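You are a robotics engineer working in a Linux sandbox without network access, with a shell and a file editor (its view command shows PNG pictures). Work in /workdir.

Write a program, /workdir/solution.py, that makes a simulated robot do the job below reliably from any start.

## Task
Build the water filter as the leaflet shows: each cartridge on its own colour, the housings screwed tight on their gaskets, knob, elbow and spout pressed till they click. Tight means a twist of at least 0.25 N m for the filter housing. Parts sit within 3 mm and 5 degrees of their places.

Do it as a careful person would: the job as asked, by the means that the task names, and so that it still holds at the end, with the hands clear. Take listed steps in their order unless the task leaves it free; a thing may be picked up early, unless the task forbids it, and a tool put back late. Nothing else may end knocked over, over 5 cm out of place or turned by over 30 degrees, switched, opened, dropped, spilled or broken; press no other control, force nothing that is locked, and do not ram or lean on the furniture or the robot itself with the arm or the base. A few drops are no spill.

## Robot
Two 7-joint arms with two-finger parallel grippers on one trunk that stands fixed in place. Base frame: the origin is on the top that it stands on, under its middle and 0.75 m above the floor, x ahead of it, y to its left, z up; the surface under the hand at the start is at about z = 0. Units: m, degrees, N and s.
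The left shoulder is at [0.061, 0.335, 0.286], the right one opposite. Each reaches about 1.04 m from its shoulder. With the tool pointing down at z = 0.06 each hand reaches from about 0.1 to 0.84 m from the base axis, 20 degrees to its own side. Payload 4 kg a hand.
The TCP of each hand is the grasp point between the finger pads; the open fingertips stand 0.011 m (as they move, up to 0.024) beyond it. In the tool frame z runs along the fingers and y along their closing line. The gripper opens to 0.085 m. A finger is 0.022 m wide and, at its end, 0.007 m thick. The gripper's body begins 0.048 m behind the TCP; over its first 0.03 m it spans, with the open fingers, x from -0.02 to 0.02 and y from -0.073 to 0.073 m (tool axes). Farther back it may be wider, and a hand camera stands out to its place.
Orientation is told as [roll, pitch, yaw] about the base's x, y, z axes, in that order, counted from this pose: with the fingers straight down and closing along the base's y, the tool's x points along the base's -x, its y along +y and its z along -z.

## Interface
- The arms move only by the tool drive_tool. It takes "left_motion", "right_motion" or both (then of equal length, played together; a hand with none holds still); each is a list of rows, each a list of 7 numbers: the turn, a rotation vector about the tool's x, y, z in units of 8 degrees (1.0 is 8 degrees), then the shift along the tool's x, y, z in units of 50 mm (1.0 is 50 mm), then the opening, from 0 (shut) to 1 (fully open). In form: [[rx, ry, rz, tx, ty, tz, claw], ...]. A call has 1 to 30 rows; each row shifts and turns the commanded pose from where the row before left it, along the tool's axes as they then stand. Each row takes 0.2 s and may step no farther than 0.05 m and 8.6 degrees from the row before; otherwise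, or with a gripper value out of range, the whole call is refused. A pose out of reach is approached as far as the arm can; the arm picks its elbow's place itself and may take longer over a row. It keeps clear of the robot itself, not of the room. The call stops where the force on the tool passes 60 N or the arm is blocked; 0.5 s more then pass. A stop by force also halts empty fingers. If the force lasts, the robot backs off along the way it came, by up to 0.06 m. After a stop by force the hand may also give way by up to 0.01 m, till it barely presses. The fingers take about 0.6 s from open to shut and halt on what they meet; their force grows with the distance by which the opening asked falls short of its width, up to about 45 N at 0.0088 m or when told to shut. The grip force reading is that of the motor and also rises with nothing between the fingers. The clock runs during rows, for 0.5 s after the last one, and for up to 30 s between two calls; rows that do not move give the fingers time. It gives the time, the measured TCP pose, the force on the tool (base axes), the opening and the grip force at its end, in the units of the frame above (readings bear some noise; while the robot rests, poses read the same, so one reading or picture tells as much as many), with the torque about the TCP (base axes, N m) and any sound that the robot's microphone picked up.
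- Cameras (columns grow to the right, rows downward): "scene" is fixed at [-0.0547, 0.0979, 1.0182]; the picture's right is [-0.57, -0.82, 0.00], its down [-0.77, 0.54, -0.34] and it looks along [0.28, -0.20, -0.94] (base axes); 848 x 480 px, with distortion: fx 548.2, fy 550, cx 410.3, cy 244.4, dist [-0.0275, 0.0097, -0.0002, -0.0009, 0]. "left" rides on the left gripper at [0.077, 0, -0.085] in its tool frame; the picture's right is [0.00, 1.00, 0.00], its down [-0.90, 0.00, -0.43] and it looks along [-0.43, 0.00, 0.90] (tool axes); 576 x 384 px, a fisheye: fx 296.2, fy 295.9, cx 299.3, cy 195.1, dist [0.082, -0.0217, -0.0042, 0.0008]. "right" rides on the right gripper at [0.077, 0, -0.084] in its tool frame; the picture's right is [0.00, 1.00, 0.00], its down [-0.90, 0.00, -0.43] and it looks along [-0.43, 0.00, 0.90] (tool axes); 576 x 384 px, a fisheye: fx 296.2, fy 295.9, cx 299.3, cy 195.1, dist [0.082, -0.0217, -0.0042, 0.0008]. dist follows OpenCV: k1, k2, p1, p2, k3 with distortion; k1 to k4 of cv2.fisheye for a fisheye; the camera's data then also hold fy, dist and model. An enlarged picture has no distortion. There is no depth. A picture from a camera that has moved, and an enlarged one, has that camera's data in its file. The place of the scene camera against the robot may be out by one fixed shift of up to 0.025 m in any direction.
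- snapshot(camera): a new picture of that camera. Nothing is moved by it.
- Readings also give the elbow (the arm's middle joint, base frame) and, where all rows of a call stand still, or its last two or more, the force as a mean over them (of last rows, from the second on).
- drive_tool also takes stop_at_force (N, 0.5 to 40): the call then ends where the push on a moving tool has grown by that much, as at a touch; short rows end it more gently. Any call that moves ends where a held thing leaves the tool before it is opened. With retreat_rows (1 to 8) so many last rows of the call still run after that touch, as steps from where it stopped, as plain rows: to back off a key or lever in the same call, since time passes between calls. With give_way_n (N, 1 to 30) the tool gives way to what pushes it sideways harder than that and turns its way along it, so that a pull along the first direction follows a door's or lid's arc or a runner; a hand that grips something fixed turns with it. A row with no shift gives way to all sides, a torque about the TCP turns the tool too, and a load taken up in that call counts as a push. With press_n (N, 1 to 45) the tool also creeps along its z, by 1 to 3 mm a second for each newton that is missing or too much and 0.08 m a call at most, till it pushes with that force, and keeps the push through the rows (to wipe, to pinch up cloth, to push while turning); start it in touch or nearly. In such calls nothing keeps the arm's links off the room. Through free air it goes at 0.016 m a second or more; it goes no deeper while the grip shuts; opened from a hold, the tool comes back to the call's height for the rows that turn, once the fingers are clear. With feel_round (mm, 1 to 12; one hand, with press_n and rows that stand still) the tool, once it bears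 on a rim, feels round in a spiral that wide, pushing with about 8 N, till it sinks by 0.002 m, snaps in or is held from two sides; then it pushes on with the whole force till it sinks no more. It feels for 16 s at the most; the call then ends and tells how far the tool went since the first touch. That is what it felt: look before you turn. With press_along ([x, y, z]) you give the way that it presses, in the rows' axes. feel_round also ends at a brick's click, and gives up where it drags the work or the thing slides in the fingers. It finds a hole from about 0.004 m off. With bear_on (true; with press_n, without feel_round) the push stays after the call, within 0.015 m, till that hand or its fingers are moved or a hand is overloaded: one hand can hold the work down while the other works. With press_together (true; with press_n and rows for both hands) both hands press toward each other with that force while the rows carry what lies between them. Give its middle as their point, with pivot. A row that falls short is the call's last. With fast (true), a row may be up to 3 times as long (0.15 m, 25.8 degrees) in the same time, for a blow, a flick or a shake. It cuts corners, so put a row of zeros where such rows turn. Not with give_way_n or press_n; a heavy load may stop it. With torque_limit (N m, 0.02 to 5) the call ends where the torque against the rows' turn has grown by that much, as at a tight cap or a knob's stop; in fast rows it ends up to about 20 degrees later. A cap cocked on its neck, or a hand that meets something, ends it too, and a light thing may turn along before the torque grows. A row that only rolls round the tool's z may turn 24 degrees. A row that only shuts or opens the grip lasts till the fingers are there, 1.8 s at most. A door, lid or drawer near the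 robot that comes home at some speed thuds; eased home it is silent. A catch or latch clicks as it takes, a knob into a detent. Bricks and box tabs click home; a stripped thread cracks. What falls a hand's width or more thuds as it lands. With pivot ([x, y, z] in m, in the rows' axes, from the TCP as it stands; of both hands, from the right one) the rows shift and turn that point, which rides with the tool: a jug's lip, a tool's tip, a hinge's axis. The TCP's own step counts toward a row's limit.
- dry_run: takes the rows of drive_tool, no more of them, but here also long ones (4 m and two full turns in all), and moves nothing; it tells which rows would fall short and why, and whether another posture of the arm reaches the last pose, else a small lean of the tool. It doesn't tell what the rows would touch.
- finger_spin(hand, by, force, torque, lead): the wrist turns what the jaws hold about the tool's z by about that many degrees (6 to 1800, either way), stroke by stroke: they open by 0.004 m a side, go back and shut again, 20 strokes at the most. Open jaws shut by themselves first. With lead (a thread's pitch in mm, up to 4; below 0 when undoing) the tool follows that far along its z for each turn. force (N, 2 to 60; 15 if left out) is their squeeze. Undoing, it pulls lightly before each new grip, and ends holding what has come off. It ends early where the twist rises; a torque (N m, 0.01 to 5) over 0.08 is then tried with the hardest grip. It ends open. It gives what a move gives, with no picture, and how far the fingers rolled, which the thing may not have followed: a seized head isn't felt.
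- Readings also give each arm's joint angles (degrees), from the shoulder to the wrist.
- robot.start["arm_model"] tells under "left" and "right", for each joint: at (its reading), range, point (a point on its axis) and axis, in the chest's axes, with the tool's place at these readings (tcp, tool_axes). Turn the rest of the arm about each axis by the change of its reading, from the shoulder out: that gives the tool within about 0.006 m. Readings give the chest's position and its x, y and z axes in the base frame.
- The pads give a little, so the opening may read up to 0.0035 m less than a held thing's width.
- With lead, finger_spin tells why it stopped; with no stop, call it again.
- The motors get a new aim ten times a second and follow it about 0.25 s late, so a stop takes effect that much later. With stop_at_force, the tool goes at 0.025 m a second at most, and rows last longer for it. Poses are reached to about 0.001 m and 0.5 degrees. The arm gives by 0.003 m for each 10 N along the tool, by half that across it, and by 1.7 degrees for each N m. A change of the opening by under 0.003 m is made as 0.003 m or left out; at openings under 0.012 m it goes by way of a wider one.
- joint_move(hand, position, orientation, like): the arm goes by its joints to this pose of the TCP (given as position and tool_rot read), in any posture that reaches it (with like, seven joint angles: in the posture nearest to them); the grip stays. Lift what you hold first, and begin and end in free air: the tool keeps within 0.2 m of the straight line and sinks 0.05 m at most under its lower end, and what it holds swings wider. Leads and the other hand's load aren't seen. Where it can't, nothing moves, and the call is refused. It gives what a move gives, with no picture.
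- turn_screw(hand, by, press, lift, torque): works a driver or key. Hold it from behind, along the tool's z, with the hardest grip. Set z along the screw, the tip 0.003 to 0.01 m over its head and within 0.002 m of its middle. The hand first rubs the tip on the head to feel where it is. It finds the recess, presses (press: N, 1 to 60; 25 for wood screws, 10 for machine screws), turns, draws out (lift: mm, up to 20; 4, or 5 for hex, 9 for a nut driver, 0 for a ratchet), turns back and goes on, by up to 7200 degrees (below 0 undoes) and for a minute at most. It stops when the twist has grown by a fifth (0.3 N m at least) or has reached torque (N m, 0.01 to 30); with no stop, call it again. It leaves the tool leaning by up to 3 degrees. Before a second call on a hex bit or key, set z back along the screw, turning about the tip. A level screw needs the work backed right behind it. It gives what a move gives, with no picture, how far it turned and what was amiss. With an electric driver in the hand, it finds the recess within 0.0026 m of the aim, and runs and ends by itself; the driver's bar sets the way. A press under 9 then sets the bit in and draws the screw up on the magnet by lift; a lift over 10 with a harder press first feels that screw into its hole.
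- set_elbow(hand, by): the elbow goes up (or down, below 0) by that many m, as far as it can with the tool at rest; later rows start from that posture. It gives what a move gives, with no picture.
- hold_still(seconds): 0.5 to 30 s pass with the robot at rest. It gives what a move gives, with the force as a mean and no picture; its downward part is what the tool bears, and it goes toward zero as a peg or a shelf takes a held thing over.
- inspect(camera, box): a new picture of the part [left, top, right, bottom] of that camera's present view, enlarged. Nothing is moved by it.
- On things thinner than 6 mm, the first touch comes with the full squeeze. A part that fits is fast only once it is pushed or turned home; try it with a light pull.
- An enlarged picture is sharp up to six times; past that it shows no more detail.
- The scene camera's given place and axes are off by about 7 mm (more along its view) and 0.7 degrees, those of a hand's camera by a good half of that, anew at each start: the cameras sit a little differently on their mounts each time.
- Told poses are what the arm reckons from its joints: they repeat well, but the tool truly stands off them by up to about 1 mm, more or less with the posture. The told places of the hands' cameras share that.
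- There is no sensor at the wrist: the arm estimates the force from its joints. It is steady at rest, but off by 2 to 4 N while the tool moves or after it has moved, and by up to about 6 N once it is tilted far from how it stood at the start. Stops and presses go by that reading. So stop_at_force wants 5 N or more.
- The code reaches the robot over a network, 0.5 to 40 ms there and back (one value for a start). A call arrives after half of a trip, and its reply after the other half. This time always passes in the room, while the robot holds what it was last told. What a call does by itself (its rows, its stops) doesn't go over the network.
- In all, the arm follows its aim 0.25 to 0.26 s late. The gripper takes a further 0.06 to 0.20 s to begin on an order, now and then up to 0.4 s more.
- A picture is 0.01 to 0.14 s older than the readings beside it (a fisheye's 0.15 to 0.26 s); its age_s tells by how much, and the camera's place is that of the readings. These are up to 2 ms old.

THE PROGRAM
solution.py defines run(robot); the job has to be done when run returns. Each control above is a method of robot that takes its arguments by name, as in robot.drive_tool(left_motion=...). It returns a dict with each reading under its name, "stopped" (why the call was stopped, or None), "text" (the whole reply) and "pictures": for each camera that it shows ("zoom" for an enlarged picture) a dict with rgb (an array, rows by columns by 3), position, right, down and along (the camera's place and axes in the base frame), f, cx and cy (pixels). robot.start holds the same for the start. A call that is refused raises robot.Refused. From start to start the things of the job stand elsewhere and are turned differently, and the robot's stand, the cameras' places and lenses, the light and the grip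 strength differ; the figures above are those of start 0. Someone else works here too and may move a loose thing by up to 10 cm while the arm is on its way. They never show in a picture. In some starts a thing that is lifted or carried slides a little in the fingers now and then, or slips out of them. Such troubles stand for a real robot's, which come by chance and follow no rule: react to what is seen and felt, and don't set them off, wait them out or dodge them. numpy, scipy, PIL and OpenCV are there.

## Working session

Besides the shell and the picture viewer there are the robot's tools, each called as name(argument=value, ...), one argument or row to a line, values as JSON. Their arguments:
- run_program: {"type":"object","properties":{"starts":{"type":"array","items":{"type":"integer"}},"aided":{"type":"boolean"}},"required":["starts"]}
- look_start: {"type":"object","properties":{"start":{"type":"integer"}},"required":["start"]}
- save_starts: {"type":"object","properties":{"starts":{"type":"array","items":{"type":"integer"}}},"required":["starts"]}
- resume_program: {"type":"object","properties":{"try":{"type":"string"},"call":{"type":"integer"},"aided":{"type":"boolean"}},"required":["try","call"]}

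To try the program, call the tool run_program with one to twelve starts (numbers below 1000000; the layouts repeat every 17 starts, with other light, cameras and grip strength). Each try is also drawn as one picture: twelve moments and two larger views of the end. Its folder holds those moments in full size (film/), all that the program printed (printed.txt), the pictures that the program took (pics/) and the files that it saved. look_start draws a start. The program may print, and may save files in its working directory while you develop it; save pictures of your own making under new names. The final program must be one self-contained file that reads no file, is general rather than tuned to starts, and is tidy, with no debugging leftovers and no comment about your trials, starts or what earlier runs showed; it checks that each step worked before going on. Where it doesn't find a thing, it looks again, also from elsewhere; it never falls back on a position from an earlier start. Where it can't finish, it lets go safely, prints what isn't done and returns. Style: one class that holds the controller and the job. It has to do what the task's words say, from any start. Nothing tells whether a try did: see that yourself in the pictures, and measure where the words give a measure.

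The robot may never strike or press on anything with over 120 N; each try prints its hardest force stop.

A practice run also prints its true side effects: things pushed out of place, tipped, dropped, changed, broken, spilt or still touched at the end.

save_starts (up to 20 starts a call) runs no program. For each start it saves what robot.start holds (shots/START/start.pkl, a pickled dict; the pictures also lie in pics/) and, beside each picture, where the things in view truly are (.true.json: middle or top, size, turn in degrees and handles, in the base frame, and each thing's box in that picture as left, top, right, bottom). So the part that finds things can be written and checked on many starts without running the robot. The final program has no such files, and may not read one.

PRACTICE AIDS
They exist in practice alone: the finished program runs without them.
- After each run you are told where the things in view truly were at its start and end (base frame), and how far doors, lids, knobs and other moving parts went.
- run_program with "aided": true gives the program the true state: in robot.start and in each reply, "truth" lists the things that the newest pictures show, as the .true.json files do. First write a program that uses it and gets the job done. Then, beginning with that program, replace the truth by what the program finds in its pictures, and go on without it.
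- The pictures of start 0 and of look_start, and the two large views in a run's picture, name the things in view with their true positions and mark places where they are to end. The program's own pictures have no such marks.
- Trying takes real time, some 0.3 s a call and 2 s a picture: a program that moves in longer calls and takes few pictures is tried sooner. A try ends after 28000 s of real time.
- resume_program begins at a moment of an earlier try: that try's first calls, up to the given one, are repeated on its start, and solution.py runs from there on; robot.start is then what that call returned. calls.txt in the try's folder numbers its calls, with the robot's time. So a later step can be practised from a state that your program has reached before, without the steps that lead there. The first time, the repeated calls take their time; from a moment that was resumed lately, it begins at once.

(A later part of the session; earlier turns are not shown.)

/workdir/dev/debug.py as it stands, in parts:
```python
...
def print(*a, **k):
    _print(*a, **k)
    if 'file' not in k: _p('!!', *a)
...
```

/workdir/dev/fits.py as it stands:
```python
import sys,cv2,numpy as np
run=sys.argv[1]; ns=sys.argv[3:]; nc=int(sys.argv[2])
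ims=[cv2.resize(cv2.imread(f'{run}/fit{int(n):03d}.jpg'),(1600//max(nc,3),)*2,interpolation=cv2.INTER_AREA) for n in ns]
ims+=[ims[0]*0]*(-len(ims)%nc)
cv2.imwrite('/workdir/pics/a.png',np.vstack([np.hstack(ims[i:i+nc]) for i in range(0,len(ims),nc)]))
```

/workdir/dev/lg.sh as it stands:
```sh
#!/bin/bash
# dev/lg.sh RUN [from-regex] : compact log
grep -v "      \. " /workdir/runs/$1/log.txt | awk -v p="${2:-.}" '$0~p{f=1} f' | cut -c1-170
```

```bash
cd /workdir; dev/lg.sh 033_start71 "INSTALL gasket" | head -75
```

```text
 233.9 INSTALL gasket
 233.9   plan gasket right cost 0.5 tilt 0 w 0.006 [0.3477 0.1555 0.0124] lean 0 
 242.2    follow gasket #19 0.63 True d (-0.9 -1.3 0.2|-0.6 -0.0 0.0)
 246.2    follow gasket #20 0.58 True d (-0.3 -0.3 -0.4|0.1 0.2 -0.0)
 251.2   insert
 257.5    load #21 0.57 True d (0.8 0.3 0.1|-0.0 0.5 0.6)
 257.5    follow base #22 0.74 True d (0.4 -0.3 -0.0|-0.0 0.0 -0.0)
 262.3    load #23 0.57 True d (-0.1 -0.0 0.1|-0.2 -0.0 -0.0)
 262.3    follow base #24 0.61 True d (-0.2 -0.2 0.0|-0.0 -0.0 -0.1)
 271.4    follow base #25 0.75 True d (0.0 -0.1 0.0|-0.0 0.0 0.0)
 271.4    examine #26 0.62 (0.3 -0.2 37.4|-0.8 -3.2 -0.0) lean 3.3 False
 271.4   strip_down
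 278.3    follow base #27 0.69 True d (-0.2 0.2 0.0|0.0 0.0 0.0)
 278.3    examine #28 0.61 (0.5 -0.2 37.7|-1.0 -3.5 0.0) lean 3.7 False
 287.3    follow base #29 0.69 True d (0.2 -0.2 -0.0|0.0 0.0 0.0)
 287.3    examine #30 0.63 (0.3 -0.0 34.0|-0.2 0.4 0.0) lean 0.5 False
 287.3 !! gasket: the gasket doesn't sit right
 287.3   find_base
 302.4    follow base #31 0.72 True d (0.9 0.6 0.0|-0.0 -0.0 0.2)
 302.4   strip_down
 317.1    follow base #32 0.65 True d (-0.8 -0.7 -0.0|0.0 0.0 -0.2)
 317.1    examine #33 0.62 (0.5 0.1 34.2|0.2 0.3 -0.0) lean 0.4 False
 325.9    follow base #34 0.68 True d (-0.1 -0.1 0.1|-0.0 -0.0 -0.0)
 325.9    examine #35 0.64 (0.5 0.2 34.2|0.3 0.2 -0.0) lean 0.3 False
 325.9 !! gasket: the gasket doesn't sit right
 325.9   find_base
 340.6    follow base #36 0.73 True d (0.3 0.7 0.0|-0.0 -0.0 0.2)
 340.6   strip_down
 354.4    follow base #37 0.64 True d (-0.6 -0.2 -0.0|-0.1 0.0 -0.1)
 354.4    examine #38 0.59 (-0.1 0.2 33.9|0.1 0.6 -0.0) lean 0.6 False
 361.9    follow base #39 0.69 True d (-0.1 -0.0 -0.0|-0.0 -0.0 -0.0)
 361.9    examine #40 0.61 (-0.1 0.1 33.6|0.0 0.8 -0.0) lean 0.8 False
 361.9 !! gasket: the gasket doesn't sit right
 361.9   find_base
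 376.9    follow base #41 0.73 True d (0.9 0.4 -0.0|0.0 0.0 0.1)
 376.9   plan gasket left cost 4.4 tilt 0 w 0.006 [ 0.2806 -0.11    0.0343] lean 0 
 384.0    follow gasket #42 0.47 True d (1.0 0.9 0.9|0.1 -0.8 -0.0)
 388.1 !! gasket: the left hand met something
 388.1   find_base
 394.4    follow base #43 0.72 True d (-0.3 0.0 0.0|0.0 0.0 0.0)
 394.4   plan gasket right cost 4.4 tilt 0 w 0.006 [ 0.2816 -0.1091  0.0352] lean 0 
 410.7    follow gasket #44 0.60 True d (-0.5 -1.3 0.1|0.0 0.4 0.0)
 414.5 !! gasket: the right hand met something
 414.5   find_base
 427.7    follow base #45 0.74 True d (0.4 -0.1 0.0|-0.0 -0.0 0.0)
 427.7   plan gasket left cost 4.4 tilt 0 w 0.006 [ 0.2811 -0.1104  0.0353] lean 0 
 434.6    follow gasket #46 0.45 True d (0.9 1.5 0.3|0.5 -0.4 -0.0)
 438.7 !! gasket: the left hand met something
 438.7   find_base
 444.8    follow base #47 0.74 True d (-0.4 0.1 0.0|0.0 0.0 -0.1)
 444.8   plan gasket left cost 4.4 tilt 1 w 0.006 [ 0.2819 -0.1089  0.0356] lean 1 
 451.9    follow gasket #48 0.45 True d (0.2 0.3 0.0|0.0 -0.3 -0.0)
 457.3 !! gasket: the left hand met something
 457.3   find_base
 463.6    follow base #49 0.71 True d (-0.0 -0.1 0.0|0.0 -0.0 0.1)
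 463.6   plan gasket left cost 4.4 tilt 1 w 0.006 [ 0.2822 -0.1086  0.0356] lean 1 
 471.7    follow gasket #50 0.44 True d (0.1 -0.4 -0.0|-0.2 0.1 0.0)
 475.9 !! gasket: the left hand met something
 475.9   find_base
 483.2    follow base #51 0.73 True d (0.2 0.3 0.0|0.0 -0.0 0.0)
 483.2   plan gasket right cost 4.4 tilt 0 w 0.006 [ 0.2823 -0.109   0.0356] lean 0 
 497.1    follow gasket #52 0.59 True d (-0.9 -1.2 -0.3|-0.2 0.2 0.0)
 501.0 !! gasket: the right hand met something
 501.0   find_base
 514.5    follow base #53 0.73 True d (0.1 -0.0 0.0|0.0 0.0 -0.1)
 514.5   plan gasket left cost 4.4 tilt 0 w 0.006 [ 0.2813 -0.1103  0.0352] lean 0 
 521.2    follow gasket #54 0.47 True d (0.4 1.4 0.2|0.2 -0.1 -0.0)
 525.1 !! gasket: the left hand met something
 525.1   find_base
 531.1    follow base #55 0.72 True d (0.1 -0.3 0.0|-0.0 -0.0 0.0)
 531.1   plan gasket right cost 4.5 tilt 0 w 0.006 [ 0.2817 -0.1089  0.0355] lean 0 
 544.9    follow gasket #56 0.61 True d (-0.2 -1.6 -0.1|-0.3 -0.1 -0.0)
 548.7 !! gasket: the right hand met something
 548.7   find_base
 562.2    follow base #57 0.74 True d (-0.0 -0.1 0.0|-0.0 -0.0 -0.0)
```

```bash
cd /workdir && dev/lg.sh 033_start76 | awk '/INSTALL housing/{n++} n>=3' | head -40; grep -n -B14 -A8 "passed 60\|force on the tool passed\|over 60" runs/033_start69/log.txt | cut -c1-200 | head -50
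```

```text
 996.8 INSTALL housing
1016.8    bare spots [[0.45, -0.53, 0.0], [0.24, -0.44, 0.0], [0.23, -0.54, 0.0], [0.46, 0.2, 0.0], [0.41, 0.29, 0.0]]
1016.8   plan housing right cost 10.8 tilt 45 w 0.055 [ 0.0097 -0.4242  0.0273] lean 90 via (204.6 -475.4 28.0|-35.2 84.9 35.2)
1031.9    follow housing #98 0.34 True d (5.7 -1.6 0.5|0.3 -0.1 2.7)
1037.1    follow housing #99 0.28 True d (0.1 0.6 0.5|0.1 -0.0 0.1)
1040.8   set_down
1061.2    load #100 0.00 False d (0.0 0.0 0.0|0.0 0.0 0.0)
1065.6 !! housing: the housing can't be put down there
1065.6   set_down
1077.8    load #101 0.00 False d (0.0 0.0 0.0|0.0 0.0 0.0)
1082.2 !! housing: the housing can't be put down there
1082.2   set_down
1090.7    load #102 0.00 False d (0.0 0.0 0.0|0.0 0.0 0.0)
1094.5 !! housing: the housing can't be put down there
1094.5   set_down
1103.4    load #103 0.00 False d (0.0 0.0 0.0|0.0 0.0 0.0)
1107.9 !! housing: the housing can't be put down there
1107.9   set_down
1116.1    load #104 0.00 False d (0.0 0.0 0.0|0.0 0.0 0.0)
1120.6 !! housing: the housing can't be put down there
1120.6   set_down
1129.0    load #105 0.00 False d (0.0 0.0 0.0|0.0 0.0 0.0)
1132.8 !! housing: the housing can't be put down there
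1132.8   set_down
1142.8    load #106 0.00 False d (0.0 0.0 0.0|0.0 0.0 0.0)
1148.0 !! housing: the housing can't be put down there
1148.0   set_down
1157.4    load #107 0.00 False d (0.0 0.0 0.0|0.0 0.0 0.0)
1161.8 !! housing: the housing can't be put down there
1161.8   set_down
1170.5    load #108 0.00 False d (0.0 0.0 0.0|0.0 0.0 0.0)
1174.3 !! housing: the housing can't be put down there
1174.3   set_down
1183.5    load #109 0.00 False d (0.0 0.0 0.0|0.0 0.0 0.0)
1188.6 !! housing: the housing can't be put down there
1188.6   set_down
1197.5    load #110 0.00 False d (0.0 0.0 0.0|0.0 0.0 0.0)
1201.2 !! housing: the housing can't be put down there
1201.2   set_down
1209.2    load #111 0.00 False d (0.0 0.0 0.0|0.0 0.0 0.0)
147- 266.2       . d r 1 [386.7, -171.2, 103.5] F [-0.9, -0.2, -0.5] T -0.01 w 0.0064 q [1, 16] 
148- 267.0       . d r 1 [385.8, -171.6, 103.4] F [-0.5, -0.6, -0.9] T 0.25 w 0.0064 q [1, 16] 
149- 267.0       . settled (-0.3 0.2 0.3|-0.1 -0.1 0.0)
150- 268.7       . d r 6 [385.3, -170.9, 76.8] F [-0.5, 0.0, 0.6] T -0.09 w 0.0064 q [1, 16] 8 
151- 269.8    load #23 0.52 True d (-0.1 0.1 0.0|0.0 -0.0 -0.1)
152- 269.8    follow base #24 0.52 True d (0.1 -0.1 -0.1|-0.0 0.0 -0.1)
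153- 272.1       . d r 1 [385.8, -172.0, 76.1] F [-0.5, 0.1, 0.2] T -0.04 w 0.0064 q [0, 17] 
154- 272.8       . d r 1 [386.6, -171.1, 77.3] F [-0.3, 0.5, -0.2] T 0.16 w 0.0064 q [1, 16] 
155- 273.6       . d r 1 [385.1, -171.2, 76.0] F [0.6, 0.3, -0.4] T 0.1 w 0.0064 q [1, 16] 
156- 273.6       . settled (-0.6 -0.7 0.6|-0.1 0.3 0.3)
157- 274.5       . d r 2 [384.9, -169.1, 73.2] F [0.2, 0.3, 0.5] T 0.07 w 0.0064 q [5, 10] 
158- 275.4       . d r 2 [383.5, -168.4, 70.7] F [0.2, 0.3, 0.8] T 0.28 w 0.0064 q [6, 9] 
159- 276.4       . d r 2 [385.0, -170.8, 71.6] F [-0.6, 1.1, 0.0] T 0.04 w 0.0064 q [6, 9] 
160- 277.3       . d r 2 [386.0, -170.6, 70.5] F [-2.7, 1.4, 5.1] T 0.18 w 0.0064 q [5, 10] 
161: 278.7       . d r 3 [385.5, -171.2, 70.8] F [0.1, -0.9, 3.2] T -0.07 w 0.0108 q [5, 10] row 1 (right hand): the force on the tool passed its limit at 74 N (the readings are from after the stop); 
162- 279.8       . d r 3 [385.0, -171.1, 100.9] F [-0.3, -0.2, -1.3] T -0.05 w 0.014 q [5, 10] 
163- 280.8    follow base #25 0.66 True d (-0.0 -0.0 -0.1|0.0 -0.0 0.0)
164- 280.8    examine #26 0.69 (0.2 -0.8 29.6|0.0 -0.0 0.0) lean 0.0 False
165- 280.8 INSTALL gasket
166- 280.8   plan gasket left cost 0.6 tilt 0 w 0.006 [0.2884 0.1201 0.012 ] lean 0 
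167- 284.4       . d r 2 [385.3, -170.6, 140.4] F [1.2, -0.3, -0.2] T -0.14 w 0.014 q [5, 10] 
168- 288.1       . j r 0 [341.2, -548.7, 257.5] F [0.9, 1.3, -0.1] T -0.2 w 0.014 q [6, 7] 
169- 291.7       . j r 0 [-0.0, -630.5, 380.5] F [2.0, -1.0, 0.0] T 0.05 w 0.014 q [3, 2] 
```

```bash
cd /workdir && awk '$1>262 && $1<326' runs/033_start71/log.txt | grep -v settled | cut -c1-150 | grep -v " \. j " | head -50; python3 dev/fits.py runs/033_start71 3 26 30 33 35 40 42
```

```text
 262.3    load #23 0.57 True d (-0.1 -0.0 0.1|-0.2 -0.0 -0.0)
 262.3    follow base #24 0.61 True d (-0.2 -0.2 0.0|-0.0 -0.0 -0.1)
 264.8       . d r 3 [296.4, -125.7, 73.4] F [0.0, 0.8, -0.4] T -0.02 w 0.0059 q [5, -6] 
 265.7       . d r 2 [296.6, -125.3, 70.5] F [-0.2, 0.3, -0.1] T -0.04 w 0.0059 q [5, -6] 
 266.6       . d r 2 [297.5, -126.4, 70.7] F [0.4, 1.1, 0.2] T -0.02 w 0.0059 q [4, -4] 
 267.6       . d r 2 [298.2, -126.0, 70.5] F [-0.6, 1.9, 5.5] T 0.03 w 0.0059 q [5, -5] 
 269.3       . d r 3 [298.2, -126.0, 70.7] F [1.2, 1.7, 1.2] T -0.02 w 0.0127 q [5, -5] 
 270.4       . d r 3 [298.7, -126.8, 98.3] F [1.2, 0.2, 0.1] T -0.07 w 0.0127 q [5, -5] 
 271.4    follow base #25 0.75 True d (0.0 -0.1 0.0|-0.0 0.0 0.0)
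 271.4    examine #26 0.62 (0.3 -0.2 37.4|-0.8 -3.2 -0.0) lean 3.3 False
 271.4   strip_down
 273.8       . d r 1 [298.4, -126.4, 120.6] F [1.1, -0.7, -1.7] T -0.12 w 0.0127 q [4, -4] 
 275.7       . d r 2 [280.8, -110.6, 86.0] F [0.7, -0.4, 0.4] T 0.04 w 0.0127 q [1, 0] 
 277.3       . d r 3 [280.7, -110.7, 86.7] F [0.9, -0.9, -0.2] T 0.04 w 0.0508 q [1, 0] 
 278.3    follow base #27 0.69 True d (-0.2 0.2 0.0|0.0 0.0 0.0)
 278.3    examine #28 0.61 (0.5 -0.2 37.7|-1.0 -3.5 0.0) lean 3.7 False
 280.5       . d r 1 [280.2, -109.6, 72.5] F [0.7, 0.2, 0.7] T 0.1 w 0.0508 q [1, 0] 
 281.2       . d r 1 [280.6, -111.1, 73.0] F [1.6, 0.2, 1.0] T 0.08 w 0.0508 q [1, 0] 
 281.9       . d r 1 [281.1, -109.5, 73.4] F [1.7, -0.2, 2.1] T 0.05 w 0.0508 q [1, -1] 
 285.0       . d r 11 [279.0, -110.3, 58.0] F [0.3, 0.3, -0.7] T -0.02 w 0.0508 q [1, -1] 10 row 11 (right hand): touch
 286.3       . d r 4 [280.1, -109.8, 98.4] F [0.0, 1.3, -1.2] T -0.09 w 0.0508 q [0, -1] 
 287.3    follow base #29 0.69 True d (0.2 -0.2 -0.0|0.0 0.0 0.0)
 287.3    examine #30 0.63 (0.3 -0.0 34.0|-0.2 0.4 0.0) lean 0.5 False
 287.3 !! gasket: the gasket doesn't sit right
 287.3   find_base
 289.8       . d r 1 [279.9, -109.8, 120.5] F [0.3, 1.0, -0.8] T -0.03 w 0.0508 q [0, -1] 
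 302.4    follow base #31 0.72 True d (0.9 0.6 0.0|-0.0 -0.0 0.2)
 302.4   strip_down
 316.1       . d r 2 [281.6, -110.0, 86.2] F [0.5, 0.5, -1.5] T 0.07 w 0.0508 q [-2, 28] 
 317.1    follow base #32 0.65 True d (-0.8 -0.7 -0.0|0.0 0.0 -0.2)
 317.1    examine #33 0.62 (0.5 0.1 34.2|0.2 0.3 -0.0) lean 0.4 False
 319.2       . d r 1 [280.1, -110.0, 73.0] F [0.3, -1.2, -1.2] T 0.17 w 0.0508 q [-2, 27] 
 319.9       . d r 1 [281.7, -110.5, 72.7] F [-0.2, -0.9, -0.9] T 0.18 w 0.0508 q [-2, 27] 
 320.6       . d r 1 [280.3, -110.2, 73.3] F [-0.7, -0.2, 0.1] T 0.12 w 0.0508 q [-2, 27] 
 323.6       . d r 11 [281.2, -110.5, 58.0] F [0.9, 0.7, 1.5] T 0.12 w 0.0508 q [-2, 27] 10 row 11 (right hand): touch
 324.9       . d r 4 [282.0, -110.4, 98.3] F [1.1, -0.2, -0.4] T -0.02 w 0.0508 q [-2, 27] 
 325.9    follow base #34 0.68 True d (-0.1 -0.1 0.1|-0.0 -0.0 -0.0)
 325.9    examine #35 0.64 (0.5 0.2 34.2|0.3 0.2 -0.0) lean 0.3 False
 325.9 !! gasket: the gasket doesn't sit right
 325.9   find_base
```

View /workdir/pics/a.png

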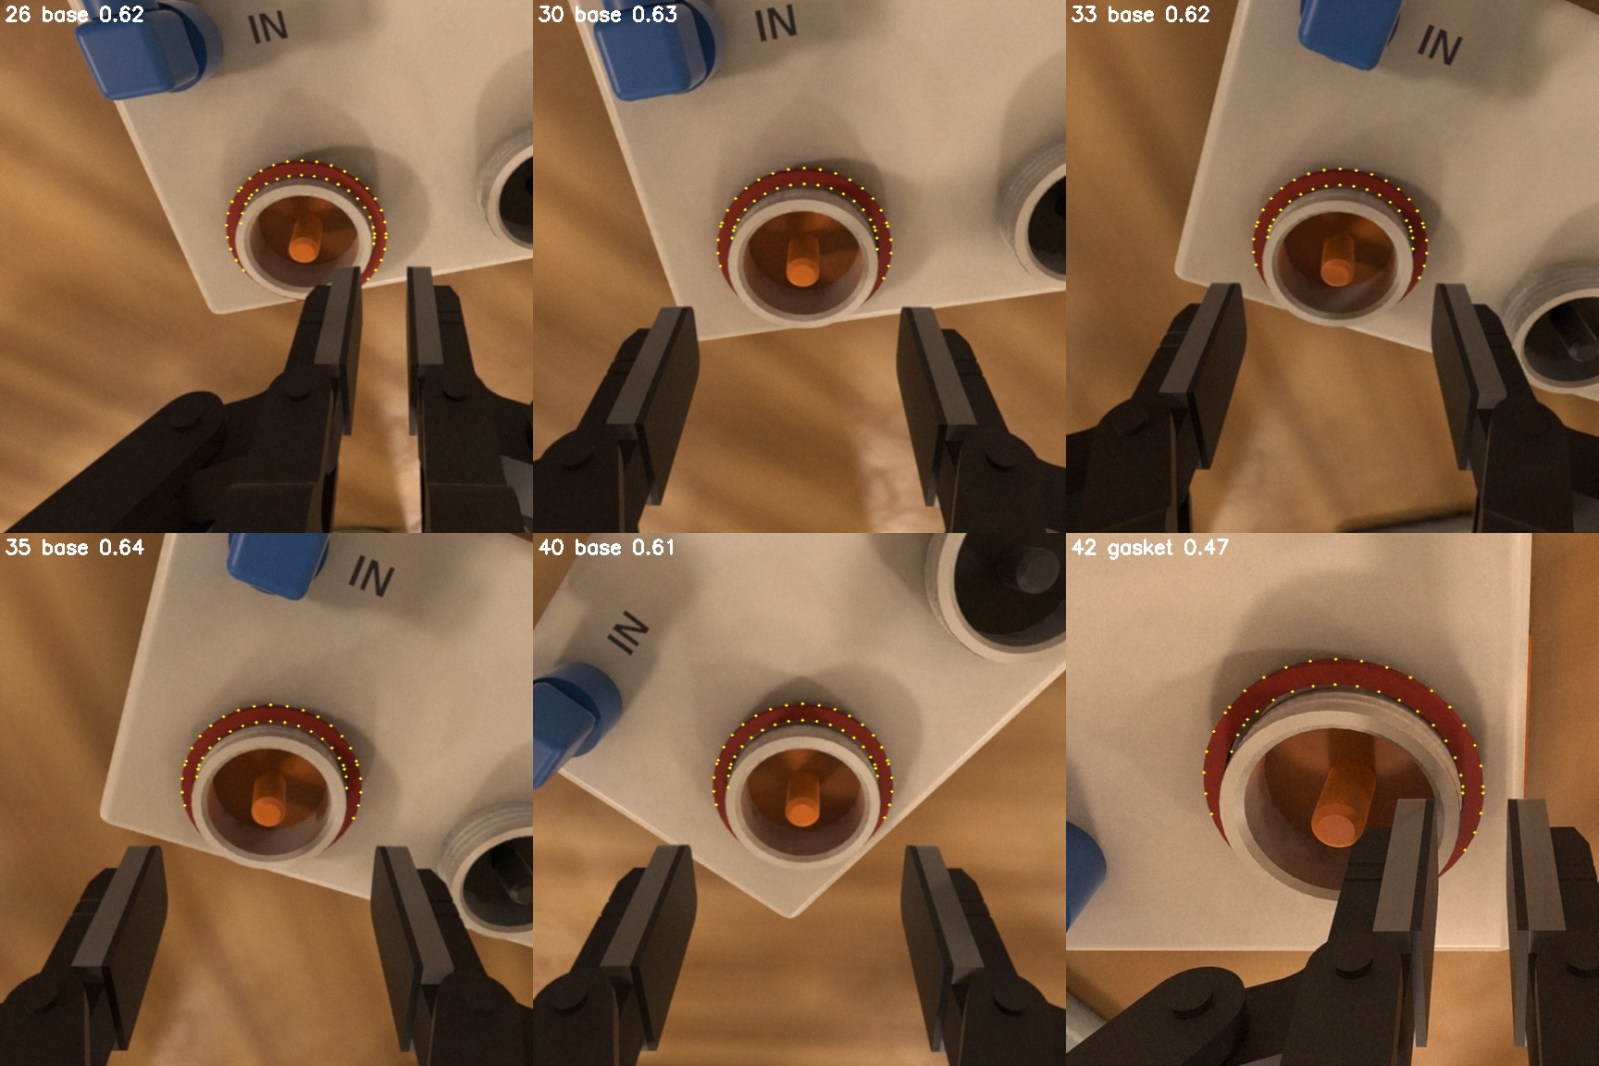

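```bash
cd /workdir && for r in runs/02* runs/03*; do [ -f $r/log.txt ] && awk -v r=$r '/strip_down/{f=1; print r} f&&/examine/{print "   ",$1,$5,$6,$7,$8,$9,$10,$11,$12; if(++n%2==0) f=0} f&&/\] 10 ?/{print substr($0,1,150)}' $r/log.txt; done | head -90
```

```text
runs/021_start3
    237.7 (0.9 0.1 37.9|1.5 -1.2 0.0) lean 1.9 False
 242.6       . d r 10 [280.4, -110.6, 53.8] F [-0.4, 2.8, 3.3] T 0.38 w 0.0508 q [-1, 28] 10 
    244.9 (1.4 0.6 30.2|-0.8 0.3 -0.0) lean 0.8 False
runs/023_start34
    266.6 (-0.5 0.2 32.7|-0.1 2.0 -0.0) lean 2.0 False
 270.1       . d l 10 [254.5, -132.2, 53.9] F [-0.2, 0.7, 2.6] T 0.25 w 0.0508 q [-1, 8] 10 
    272.4 (-1.1 -0.3 29.6|0.7 -0.3 -0.0) lean 0.7 False
runs/023_start34
    631.8 (-1.3 0.0 29.8|0.2 -0.3 0.0) lean 0.3 False
    681.5 (-0.2 0.1 30.9|0.3 -0.1 0.0) lean 0.3 False
runs/023_start41
    443.9 (-0.5 -1.2 37.6|-4.3 5.9 89.7) lean 6.6 False
 449.2       . d l 10 [354.3, -240.7, 53.3] F [-0.4, -0.3, 0.7] T 0.0 w 0.0508 q [-2, 68] 10 
    451.6 (-0.6 -1.1 29.4|0.4 -0.0 0.0) lean 0.4 False
runs/026_start59
    365.3 (-0.3 -0.1 43.4|-1.8 2.5 -0.0) lean 3.1 False
 371.8       . d l 11 [277.0, -278.9, 53.9] F [-0.5, -0.7, 3.3] T -0.03 w 0.0508 q [-2, 72] 10 
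    374.2 (-0.2 -0.1 29.0|0.1 -0.0 0.0) lean 0.1 False
runs/032_start70
    350.5 (-0.0 -0.9 39.3|-2.3 0.2 -0.0) lean 2.3 False
 356.6       . d l 11 [263.0, -188.0, 53.8] F [-0.2, -0.4, 2.0] T 0.13 w 0.0509 q [0, 21] 10 
    358.9 (0.1 -0.9 30.3|-0.2 -0.1 -0.0) lean 0.2 False
runs/032_start74
    324.2 (0.1 1.1 29.5|-0.5 -0.3 -0.0) lean 0.6 False
 329.2       . d r 10 [326.7, -183.3, 53.8] F [-0.8, -1.8, 2.0] T -0.06 w 0.0508 q [-2, 39] 10 
    331.6 (0.1 1.1 29.5|-0.3 -0.4 -0.0) lean 0.5 False
runs/032_start84
    290.0 (0.6 0.6 37.5|5.3 -3.9 -0.1) lean 6.6 False
 295.2       . d l 11 [424.2, -91.0, 53.8] F [0.0, -1.5, 2.0] T -0.05 w 0.0507 q [-1, 0] 10 
    297.5 (0.7 0.8 29.8|-0.4 -0.1 0.0) lean 0.4 False
runs/033_start71
    278.3 (0.5 -0.2 37.7|-1.0 -3.5 0.0) lean 3.7 False
 285.0       . d r 11 [279.0, -110.3, 58.0] F [0.3, 0.3, -0.7] T -0.02 w 0.0508 q [1, -1] 10 row 11 (right hand): touch
    287.3 (0.3 -0.0 34.0|-0.2 0.4 0.0) lean 0.5 False
runs/033_start71
    317.1 (0.5 0.1 34.2|0.2 0.3 -0.0) lean 0.4 False
 323.6       . d r 11 [281.2, -110.5, 58.0] F [0.9, 0.7, 1.5] T 0.12 w 0.0508 q [-2, 27] 10 row 11 (right hand): touch
    325.9 (0.5 0.2 34.2|0.3 0.2 -0.0) lean 0.3 False
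runs/033_start71
    354.4 (-0.1 0.2 33.9|0.1 0.6 -0.0) lean 0.6 False
 359.6       . d r 11 [280.2, -110.0, 58.3] F [-0.9, 0.1, 0.0] T 0.06 w 0.0508 q [0, -42] 10 row 11 (right hand): touch
    361.9 (-0.1 0.1 33.6|0.0 0.8 -0.0) lean 0.8 False
runs/033_start76
    386.6 (-1.0 -0.3 39.2|-4.6 3.5 -0.1) lean 5.8 False
 393.0       . d l 10 [278.6, -278.8, 53.8] F [-1.6, -0.5, 2.0] T 0.06 w 0.0508 q [-1, 62] 10 
    395.4 (-0.7 -0.5 31.0|-0.2 -0.2 -0.0) lean 0.3 False
```

```bash
cd /workdir && grep -B7 -A2 "passed its limit" runs/021_start9/log.txt | cut -c1-170; cat > /tmp/g.py <<'E'
import re,glob
rows=[]
for r in sorted(glob.glob('runs/02[36]*')+glob.glob('runs/03[23]*')):
    L=open(r+'/log.txt').read().split('\n'); k=None
    for i,l in enumerate(L):
        if 'INSTALL' in l: k=l.split()[-1]
        if k=='gasket' and l.strip().endswith('insert'):
            j=next((j for j in range(i,len(L)) if 'examine' in L[j] or '!!' in L[j]),None)
            if j is None or 'examine' not in L[j]: continue
            D=[x for x in L[i:j] if ' . d ' in x][-6:-1]
            P=[[float(v) for v in re.findall(r'-?[\d.]+',x.split('[',1)[1].split('T')[0])] for x in D]
            ex=L[j].split('(')[1].split('|')[0].split()
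            rows.append((P[3][5],r[5:],[p[2] for p in P],[p[5] for p in P],[round((p[3]**2+p[4]**2)**.5,1) for p in P],float(ex[2]),L[j].split()[-2]))
for x in sorted(rows): print(*x[1:], '<<' if x[5]>32.9 else '')
E
python3 /tmp/g.py
```

```text
 244.6       . d l 6 [366.5, -136.6, 76.5] F [0.0, -0.9, -0.1] T 0.18 w 0.0059 q [-2, 25] 8 
 245.7    load #21 0.66 d (-0.0 0.0 -0.0|0.0 0.2 -0.1)
 245.7    follow base #22 0.64 True d (0.4 -0.2 -0.1|-0.0 0.0 0.0)
 246.7       . d l 1 [367.3, -137.5, 76.4] F [0.4, -1.1, -0.4] T 0.11 w 0.0059 q [-2, 25] 
 246.7       . settled (-0.0 -0.4 0.0|0.0 0.3 0.1)
 247.9       . d l 3 [369.1, -137.6, 72.9] F [0.4, -0.6, -0.7] T -0.13 w 0.0059 q [-4, 28] 
 248.8       . d l 2 [370.4, -136.8, 71.5] F [-0.4, -0.5, -0.4] T -0.11 w 0.0059 q [-4, 29] 
 250.0       . d l 2 [367.2, -137.3, 70.9] F [1.4, 0.0, 0.1] T -0.05 w 0.0059 q [-4, 28] row 2 (left hand): the force on the tool passed its limit at 60 N (the
 251.0       . d l 2 [368.0, -137.7, 70.6] F [-0.5, 0.1, 3.0] T -0.08 w 0.0059 q [-4, 28] 
 252.5       . d l 3 [368.3, -137.8, 70.5] F [-0.1, 1.0, 3.7] T -0.08 w 0.0127 q [-4, 28] 
032_start78 [72.9, 71.0, 70.8, 70.7, 70.8] [0.0, 0.3, 0.2, 1.8, 2.7] [1.9, 1.4, 1.0, 1.2, 1.8] 28.7 0.5 
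033_start75 [72.4, 71.5, 70.7, 70.6, 70.8] [-0.2, 0.2, 1.1, 2.6, 0.2] [1.4, 3.0, 2.4, 3.0, 1.7] 29.5 0.8 
023_start35 [73.3, 70.6, 70.5, 70.3, 70.7] [-1.1, -1.0, -1.4, 2.9, -0.3] [0.3, 0.9, 0.7, 1.6, 0.8] 29.7 0.5 
023_start41 [72.8, 70.4, 70.6, 70.5, 70.9] [-0.7, -0.9, -0.2, 3.0, -0.5] [2.7, 2.4, 1.9, 1.6, 1.5] 40.1 1.1 <<
033_start83 [72.3, 71.4, 70.7, 70.6, 70.9] [-0.3, -0.1, 1.0, 3.5, 2.6] [2.0, 1.4, 1.6, 1.6, 2.9] 31.1 0.3 
033_start80 [73.1, 70.5, 70.7, 70.6, 70.8] [0.0, 0.2, 1.5, 3.6, 3.4] [0.1, 0.7, 1.2, 1.6, 1.2] 29.4 0.7 
026_start63 [71.7, 71.4, 70.4, 70.3, 70.3] [-0.3, -0.5, 0.6, 3.7, 3.0] [0.5, 0.2, 1.0, 0.7, 0.8] 29.4 0.4 
032_start74 [72.7, 71.3, 70.9, 70.7, 70.9] [-0.2, 0.4, -1.0, 3.7, -0.9] [0.4, 1.3, 1.2, 1.4, 1.7] 29.8 0.1 
032_start81 [72.9, 71.0, 71.0, 70.6, 70.9] [0.2, -0.4, -0.4, 3.7, -0.1] [0.3, 0.4, 0.3, 0.3, 0.6] 29.7 0.4 
033_start69 [71.9, 70.9, 71.0, 72.3, 75.6] [1.0, 0.6, 1.7, 3.8, 0.2] [0.6, 0.3, 0.5, 1.3, 0.2] 30.7 0.4 
033_start76 [73.5, 71.1, 71.1, 70.5, 70.8] [-0.1, -0.7, -0.8, 3.8, -1.1] [1.1, 0.9, 1.4, 1.5, 1.6] 30.5 0.3 
023_start36 [73.6, 70.8, 70.7, 70.7, 71.0] [0.2, 0.0, 1.7, 3.9, 4.4] [0.9, 0.4, 0.9, 0.5, 1.0] 29.8 0.2 
026_start55 [73.5, 71.1, 71.0, 70.8, 70.8] [0.0, -0.2, 1.3, 3.9, -0.9] [3.1, 1.7, 1.6, 2.5, 2.1] 30.5 0.5 
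026_start59 [73.1, 70.6, 70.9, 70.7, 70.8] [0.8, 1.3, 0.9, 3.9, 4.1] [1.4, 2.2, 1.7, 1.2, 1.7] 43.5 3.0 <<
026_start52 [73.3, 72.4, 71.5, 71.5, 71.6] [-0.6, -2.0, -0.3, 4.0, -1.0] [1.5, 2.2, 0.6, 0.1, 1.5] 29.4 0.7 
026_start56 [73.8, 70.8, 70.8, 70.7, 70.8] [0.3, 2.9, 2.1, 4.0, 4.5] [2.4, 3.1, 2.4, 3.5, 3.1] 28.7 0.4 
032_start78 [72.8, 71.1, 70.6, 70.5, 70.7] [-0.5, -1.2, -0.7, 4.0, 0.0] [1.3, 1.8, 1.8, 2.3, 2.0] 29.7 0.5 
033_start80 [72.5, 71.2, 70.7, 70.6, 70.5] [-0.4, -0.5, 1.6, 4.0, 4.8] [1.8, 1.4, 1.3, 0.8, 3.9] 29.0 0.7 
023_start38 [73.8, 71.4, 71.4, 71.3, 71.6] [1.7, 0.9, 3.0, 4.1, 0.0] [0.7, 1.9, 0.9, 1.6, 0.2] 29.4 0.6 
026_start52 [73.0, 70.2, 70.8, 70.8, 70.9] [-1.2, 1.0, 0.2, 4.2, -1.4] [3.4, 1.0, 2.4, 2.5, 2.8] 30.1 0.3 
032_start82 [73.1, 70.8, 70.6, 70.5, 70.7] [-0.8, -0.7, -1.1, 4.3, -0.6] [2.6, 2.7, 2.3, 2.3, 3.0] 29.8 0.6 
033_start75 [72.7, 70.5, 70.4, 70.5, 70.7] [1.1, -0.1, 1.5, 4.3, 1.7] [1.1, 1.8, 0.9, 1.3, 1.4] 29.9 0.4 
023_start38 [73.6, 71.0, 71.5, 70.8, 70.8] [0.4, 2.8, 1.6, 4.4, 0.4] [0.9, 0.5, 0.8, 0.8, 0.9] 30.0 0.3 
033_start76 [73.1, 70.6, 70.7, 70.6, 70.8] [-0.4, 1.2, 0.5, 4.4, -0.1] [1.9, 1.3, 0.4, 1.4, 0.6] 30.0 0.4 
033_start80 [73.9, 70.5, 70.9, 70.9, 70.9] [2.0, -0.7, -0.6, 4.4, -0.2] [3.7, 1.0, 2.6, 3.3, 2.8] 29.1 0.5 
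033_start83 [73.5, 70.6, 70.7, 70.6, 70.9] [0.4, 0.6, -1.0, 4.4, 0.1] [2.8, 1.5, 1.6, 0.9, 1.5] 29.9 0.5 
023_start35 [73.1, 71.0, 70.4, 70.4, 70.6] [-0.3, -0.9, 0.4, 4.5, 1.0] [0.2, 2.2, 2.7, 3.1, 1.3] 29.0 0.7 
023_start38 [73.0, 70.7, 70.7, 70.2, 70.5] [-0.2, 0.8, -0.5, 4.5, 0.0] [2.1, 2.5, 3.4, 4.5, 2.4] 30.0 0.2 
026_start63 [73.5, 70.5, 70.7, 70.6, 70.8] [-1.1, 0.6, 0.5, 4.5, 0.4] [2.7, 3.7, 2.0, 2.7, 2.1] 29.4 1.1 
023_start35 [73.8, 71.2, 71.3, 70.9, 71.2] [0.4, 1.1, 0.2, 4.6, 1.2] [0.2, 0.2, 2.7, 2.1, 0.2] 29.7 0.7 
026_start51 [72.3, 70.5, 70.4, 70.3, 70.6] [0.2, 0.6, 1.1, 4.6, 0.2] [0.8, 1.1, 1.2, 1.9, 1.7] 29.3 0.5 
032_start70 [73.6, 71.1, 70.6, 70.8, 71.0] [-0.8, 0.0, 1.3, 4.6, -0.4] [0.8, 1.0, 1.3, 0.5, 0.8] 30.4 0.6 
033_start77 [73.2, 71.5, 70.8, 70.7, 71.0] [-0.5, -0.5, 1.0, 4.6, 0.4] [1.6, 1.8, 2.5, 2.4, 1.9] 30.2 0.3 
023_start36 [72.6, 70.9, 70.9, 70.8, 71.0] [0.2, 0.7, 2.0, 4.7, 0.4] [0.9, 0.6, 0.8, 1.4, 0.3] 29.4 0.3 
023_start37 [72.6, 70.9, 70.6, 70.4, 70.6] [0.1, -0.2, 1.8, 4.7, 0.1] [1.4, 1.3, 1.2, 1.1, 1.0] 29.2 0.9 
023_start42 [72.5, 71.9, 70.6, 70.6, 70.9] [0.8, 1.2, 1.6, 4.7, 1.3] [0.9, 2.1, 0.2, 2.6, 0.7] 29.5 0.4 
023_start42 [72.9, 71.1, 71.0, 70.7, 71.0] [1.0, 0.9, 0.7, 4.8, 5.2] [1.3, 0.8, 1.4, 0.7, 2.3] 29.1 0.6 
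026_start51 [72.9, 70.9, 70.2, 70.2, 70.4] [1.0, 1.6, 1.7, 4.9, 1.2] [1.6, 1.5, 1.6, 3.2, 0.9] 29.3 0.1 
026_start59 [73.0, 70.6, 70.8, 70.7, 70.9] [0.6, 0.8, 0.4, 4.9, 0.2] [1.6, 1.4, 1.0, 1.0, 1.2] 29.0 0.4 
033_start68 [73.4, 70.1, 70.3, 70.2, 70.4] [1.2, 2.7, 0.9, 4.9, 1.7] [1.6, 0.9, 0.5, 1.3, 0.8] 30.1 0.3 
023_start37 [72.4, 71.5, 70.4, 70.4, 70.6] [-0.2, -0.5, 0.1, 5.0, 0.6] [0.7, 0.4, 0.8, 2.2, 0.1] 29.4 0.6 
026_start59 [73.2, 70.6, 70.3, 70.2, 70.4] [-0.8, 0.0, 1.8, 5.0, 0.1] [1.9, 2.0, 1.1, 0.7, 1.3] 29.6 0.5 
033_start72 [72.9, 70.7, 70.9, 70.9, 71.0] [1.3, 1.3, -0.1, 5.0, -0.5] [0.3, 0.7, 0.9, 1.9, 0.6] 31.3 1.0 
033_start69 [73.2, 70.7, 71.6, 70.5, 70.8] [0.5, 0.8, 0.0, 5.1, 3.2] [0.4, 0.4, 1.3, 3.0, 0.9] 29.6 0.0 
032_start81 [72.5, 71.6, 70.6, 70.6, 70.9] [0.8, -0.2, 2.4, 5.2, 1.1] [0.4, 1.0, 1.3, 0.7, 0.7] 30.3 0.3 
032_start84 [72.9, 70.6, 70.7, 70.5, 70.9] [0.4, 0.2, 0.5, 5.3, 0.4] [1.0, 1.5, 0.8, 1.1, 1.1] 29.7 0.3 
026_start52 [73.2, 70.3, 70.5, 70.4, 70.5] [-1.5, 0.0, 1.2, 5.4, 0.6] [1.7, 0.6, 1.4, 1.8, 0.7] 29.9 0.7 
026_start55 [72.0, 72.0, 70.5, 70.4, 70.7] [1.0, 1.5, 2.9, 5.5, 1.5] [0.6, 0.7, 0.5, 0.7, 0.5] 29.8 0.3 
032_start70 [72.9, 70.8, 70.7, 70.7, 71.0] [0.3, 0.9, 1.9, 5.5, 0.6] [1.1, 1.3, 0.2, 0.6, 0.6] 30.3 0.1 
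033_start71 [73.4, 70.5, 70.7, 70.5, 70.7] [-0.4, -0.1, 0.2, 5.5, 1.2] [0.8, 0.4, 1.2, 2.0, 2.1] 37.4 3.3 <<
033_start73 [72.6, 70.7, 70.5, 70.5, 70.7] [2.1, 2.2, 2.1, 5.5, 5.5] [1.1, 0.2, 1.1, 0.7, 0.7] 29.4 0.2 
033_start76 [72.2, 71.4, 70.9, 70.7, 71.1] [0.2, -0.4, 1.9, 5.5, 0.5] [0.5, 0.2, 1.8, 1.8, 0.4] 38.6 5.6 <<
023_start34 [72.3, 71.6, 70.6, 70.6, 70.9] [0.5, 0.6, 1.8, 5.6, -0.6] [0.3, 1.7, 1.0, 2.5, 0.6] 29.8 0.3 
023_start41 [72.5, 70.8, 70.3, 70.2, 70.5] [0.1, 1.1, 1.1, 5.6, 1.2] [1.7, 2.6, 2.8, 2.1, 2.8] 29.9 0.3 
026_start56 [72.7, 71.4, 70.9, 70.8, 70.9] [0.3, 0.3, 3.4, 5.6, 5.5] [2.1, 1.3, 2.0, 3.6, 2.8] 32.2 1.5 
033_start79 [73.2, 70.8, 70.6, 70.4, 70.6] [1.8, 1.6, 1.0, 5.9, 1.1] [1.4, 2.4, 1.9, 1.6, 1.8] 30.4 0.4 
023_start36 [73.1, 72.0, 71.4, 71.2, 71.4] [0.0, 0.9, 1.5, 6.0, 0.8] [1.2, 1.5, 0.9, 1.2, 1.9] 30.0 0.4 
026_start55 [73.1, 70.9, 71.0, 70.7, 71.0] [-0.9, 0.0, -1.2, 6.1, -2.1] [1.2, 0.3, 0.7, 2.0, 1.5] 29.9 0.3 
032_start82 [72.4, 71.1, 71.1, 70.9, 71.3] [0.6, 0.5, 1.6, 6.1, -0.2] [1.8, 1.6, 1.1, 1.7, 0.9] 29.3 0.3 
033_start69 [73.3, 71.4, 70.7, 70.8, 71.0] [0.2, 1.3, 3.3, 6.1, 1.4] [0.2, 0.8, 2.1, 1.3, 0.8] 29.7 0.3 
033_start75 [74.6, 71.2, 71.5, 71.3, 71.5] [0.8, 2.3, 2.4, 6.1, -0.1] [1.3, 1.4, 1.6, 1.8, 0.9] 29.8 0.2 
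023_start37 [73.1, 70.6, 70.8, 70.5, 70.7] [-2.3, -1.0, -0.6, 6.2, -1.8] [1.1, 0.7, 1.6, 2.6, 1.0] 29.2 0.3 
032_start84 [72.6, 70.9, 70.8, 70.7, 70.9] [1.1, 0.6, 2.8, 6.2, 0.9] [0.5, 0.2, 0.2, 0.1, 1.8] 37.5 6.4 <<
032_start70 [73.4, 71.0, 70.8, 70.8, 71.1] [0.4, 1.1, 2.1, 6.3, 0.9] [0.8, 0.2, 1.2, 2.6, 0.9] 38.7 2.3 <<
026_start56 [73.0, 70.7, 71.4, 71.0, 71.3] [1.5, 1.1, 2.5, 6.4, 1.8] [2.8, 1.9, 2.2, 1.3, 1.2] 29.7 0.4 
026_start63 [72.9, 70.7, 71.1, 70.8, 71.2] [-1.8, 0.4, -0.5, 6.4, -0.3] [2.6, 3.2, 3.3, 2.7, 1.7] 29.5 0.8 
033_start68 [72.4, 71.1, 70.8, 70.6, 70.5] [0.6, 1.0, 0.3, 6.4, 1.7] [1.9, 2.5, 2.6, 1.7, 1.1] 29.5 0.3 
032_start74 [72.6, 71.1, 71.0, 70.8, 71.3] [-0.3, -0.2, 2.1, 6.7, 0.6] [2.6, 1.1, 1.4, 1.6, 0.9] 34.8 11.1 <<
026_start51 [72.3, 70.3, 70.5, 70.3, 70.6] [1.0, 1.2, 3.0, 6.9, 1.8] [2.0, 1.9, 0.8, 1.1, 1.6] 30.0 0.1 
032_start82 [73.7, 70.9, 71.0, 70.9, 71.1] [0.2, 1.0, 3.3, 7.0, 1.2] [2.0, 1.5, 2.0, 2.6, 1.7] 30.4 0.3 
033_start79 [73.2, 70.5, 70.6, 70.5, 70.7] [0.5, 1.6, 3.5, 7.0, 2.4] [0.7, 1.4, 0.7, 1.1, 1.3] 30.6 0.6 
033_start72 [72.5, 71.3, 70.7, 70.7, 70.9] [0.1, 0.2, 2.5, 7.3, 1.4] [0.6, 0.8, 0.2, 2.0, 1.3] 30.0 0.6 
033_start73 [73.7, 70.7, 70.7, 70.6, 70.8] [2.0, 2.0, 4.1, 7.3, 3.0] [0.7, 1.2, 0.7, 1.0, 0.7] 29.5 0.6 
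033_start77 [72.9, 71.2, 70.9, 70.7, 71.0] [0.7, 0.3, 0.2, 7.3, -0.4] [1.1, 0.8, 0.8, 2.5, 1.1] 29.5 0.8 
032_start81 [72.9, 70.7, 70.7, 70.5, 70.8] [0.2, -0.3, -1.3, 7.4, 0.3] [0.5, 1.2, 2.1, 1.3, 1.3] 29.9 0.1 
032_start84 [72.4, 71.1, 70.6, 70.7, 70.9] [-0.2, 0.9, 3.1, 7.4, 0.4] [0.4, 0.4, 1.1, 0.3, 1.6] 29.9 0.2 
033_start77 [73.0, 71.9, 70.8, 70.7, 71.0] [-0.6, -0.4, 2.2, 7.4, 0.4] [1.1, 1.1, 0.7, 1.9, 1.5] 30.3 0.4 
032_start78 [72.9, 71.0, 71.0, 70.9, 71.2] [-0.3, -0.3, 2.5, 7.7, 0.4] [0.8, 1.0, 2.9, 4.5, 1.0] 29.9 0.0 
023_start41 [72.8, 70.5, 70.5, 70.3, 70.5] [3.4, 3.6, 3.3, 8.0, 3.2] [2.1, 3.0, 3.6, 3.4, 4.3] 29.5 0.7 
033_start73 [72.8, 70.9, 71.0, 70.9, 71.3] [1.1, 2.3, 3.6, 8.2, 2.2] [0.6, 0.4, 0.8, 2.8, 0.9] 30.0 0.6 
023_start34 [73.4, 71.1, 71.1, 70.9, 71.4] [-0.3, 1.9, 2.1, 8.3, 2.3] [1.1, 2.1, 3.2, 3.1, 0.8] 34.7 7.8 <<
032_start74 [72.2, 71.1, 70.9, 70.8, 70.6] [-1.6, -1.6, 1.7, 8.4, -1.3] [1.5, 1.0, 0.6, 2.8, 0.8] 29.8 0.0 
033_start83 [72.9, 70.6, 70.7, 70.7, 70.6] [0.5, -1.2, -0.9, 8.4, -0.2] [2.6, 3.5, 3.4, 3.2, 1.6] 30.3 0.2 
033_start68 [72.9, 70.7, 70.5, 70.6, 70.7] [-2.0, 0.4, 5.0, 9.7, 1.2] [1.3, 1.5, 3.5, 3.6, 2.5] 31.2 1.0 
033_start72 [74.2, 71.2, 71.3, 71.2, 71.2] [1.5, 3.6, 5.3, 9.8, 1.9] [1.0, 1.4, 1.3, 1.9, 1.3] 29.2 0.8 
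023_start42 [73.2, 70.7, 70.9, 70.7, 71.0] [1.0, 2.3, 1.4, 10.0, 1.4] [1.1, 1.8, 0.6, 3.4, 1.3] 30.3 0.3 
033_start79 [72.5, 72.0, 72.0, 72.0, 71.7] [0.4, 4.0, 10.9, 18.2, 0.4] [4.3, 4.1, 5.2, 9.9, 2.8] 30.7 0.4 
```

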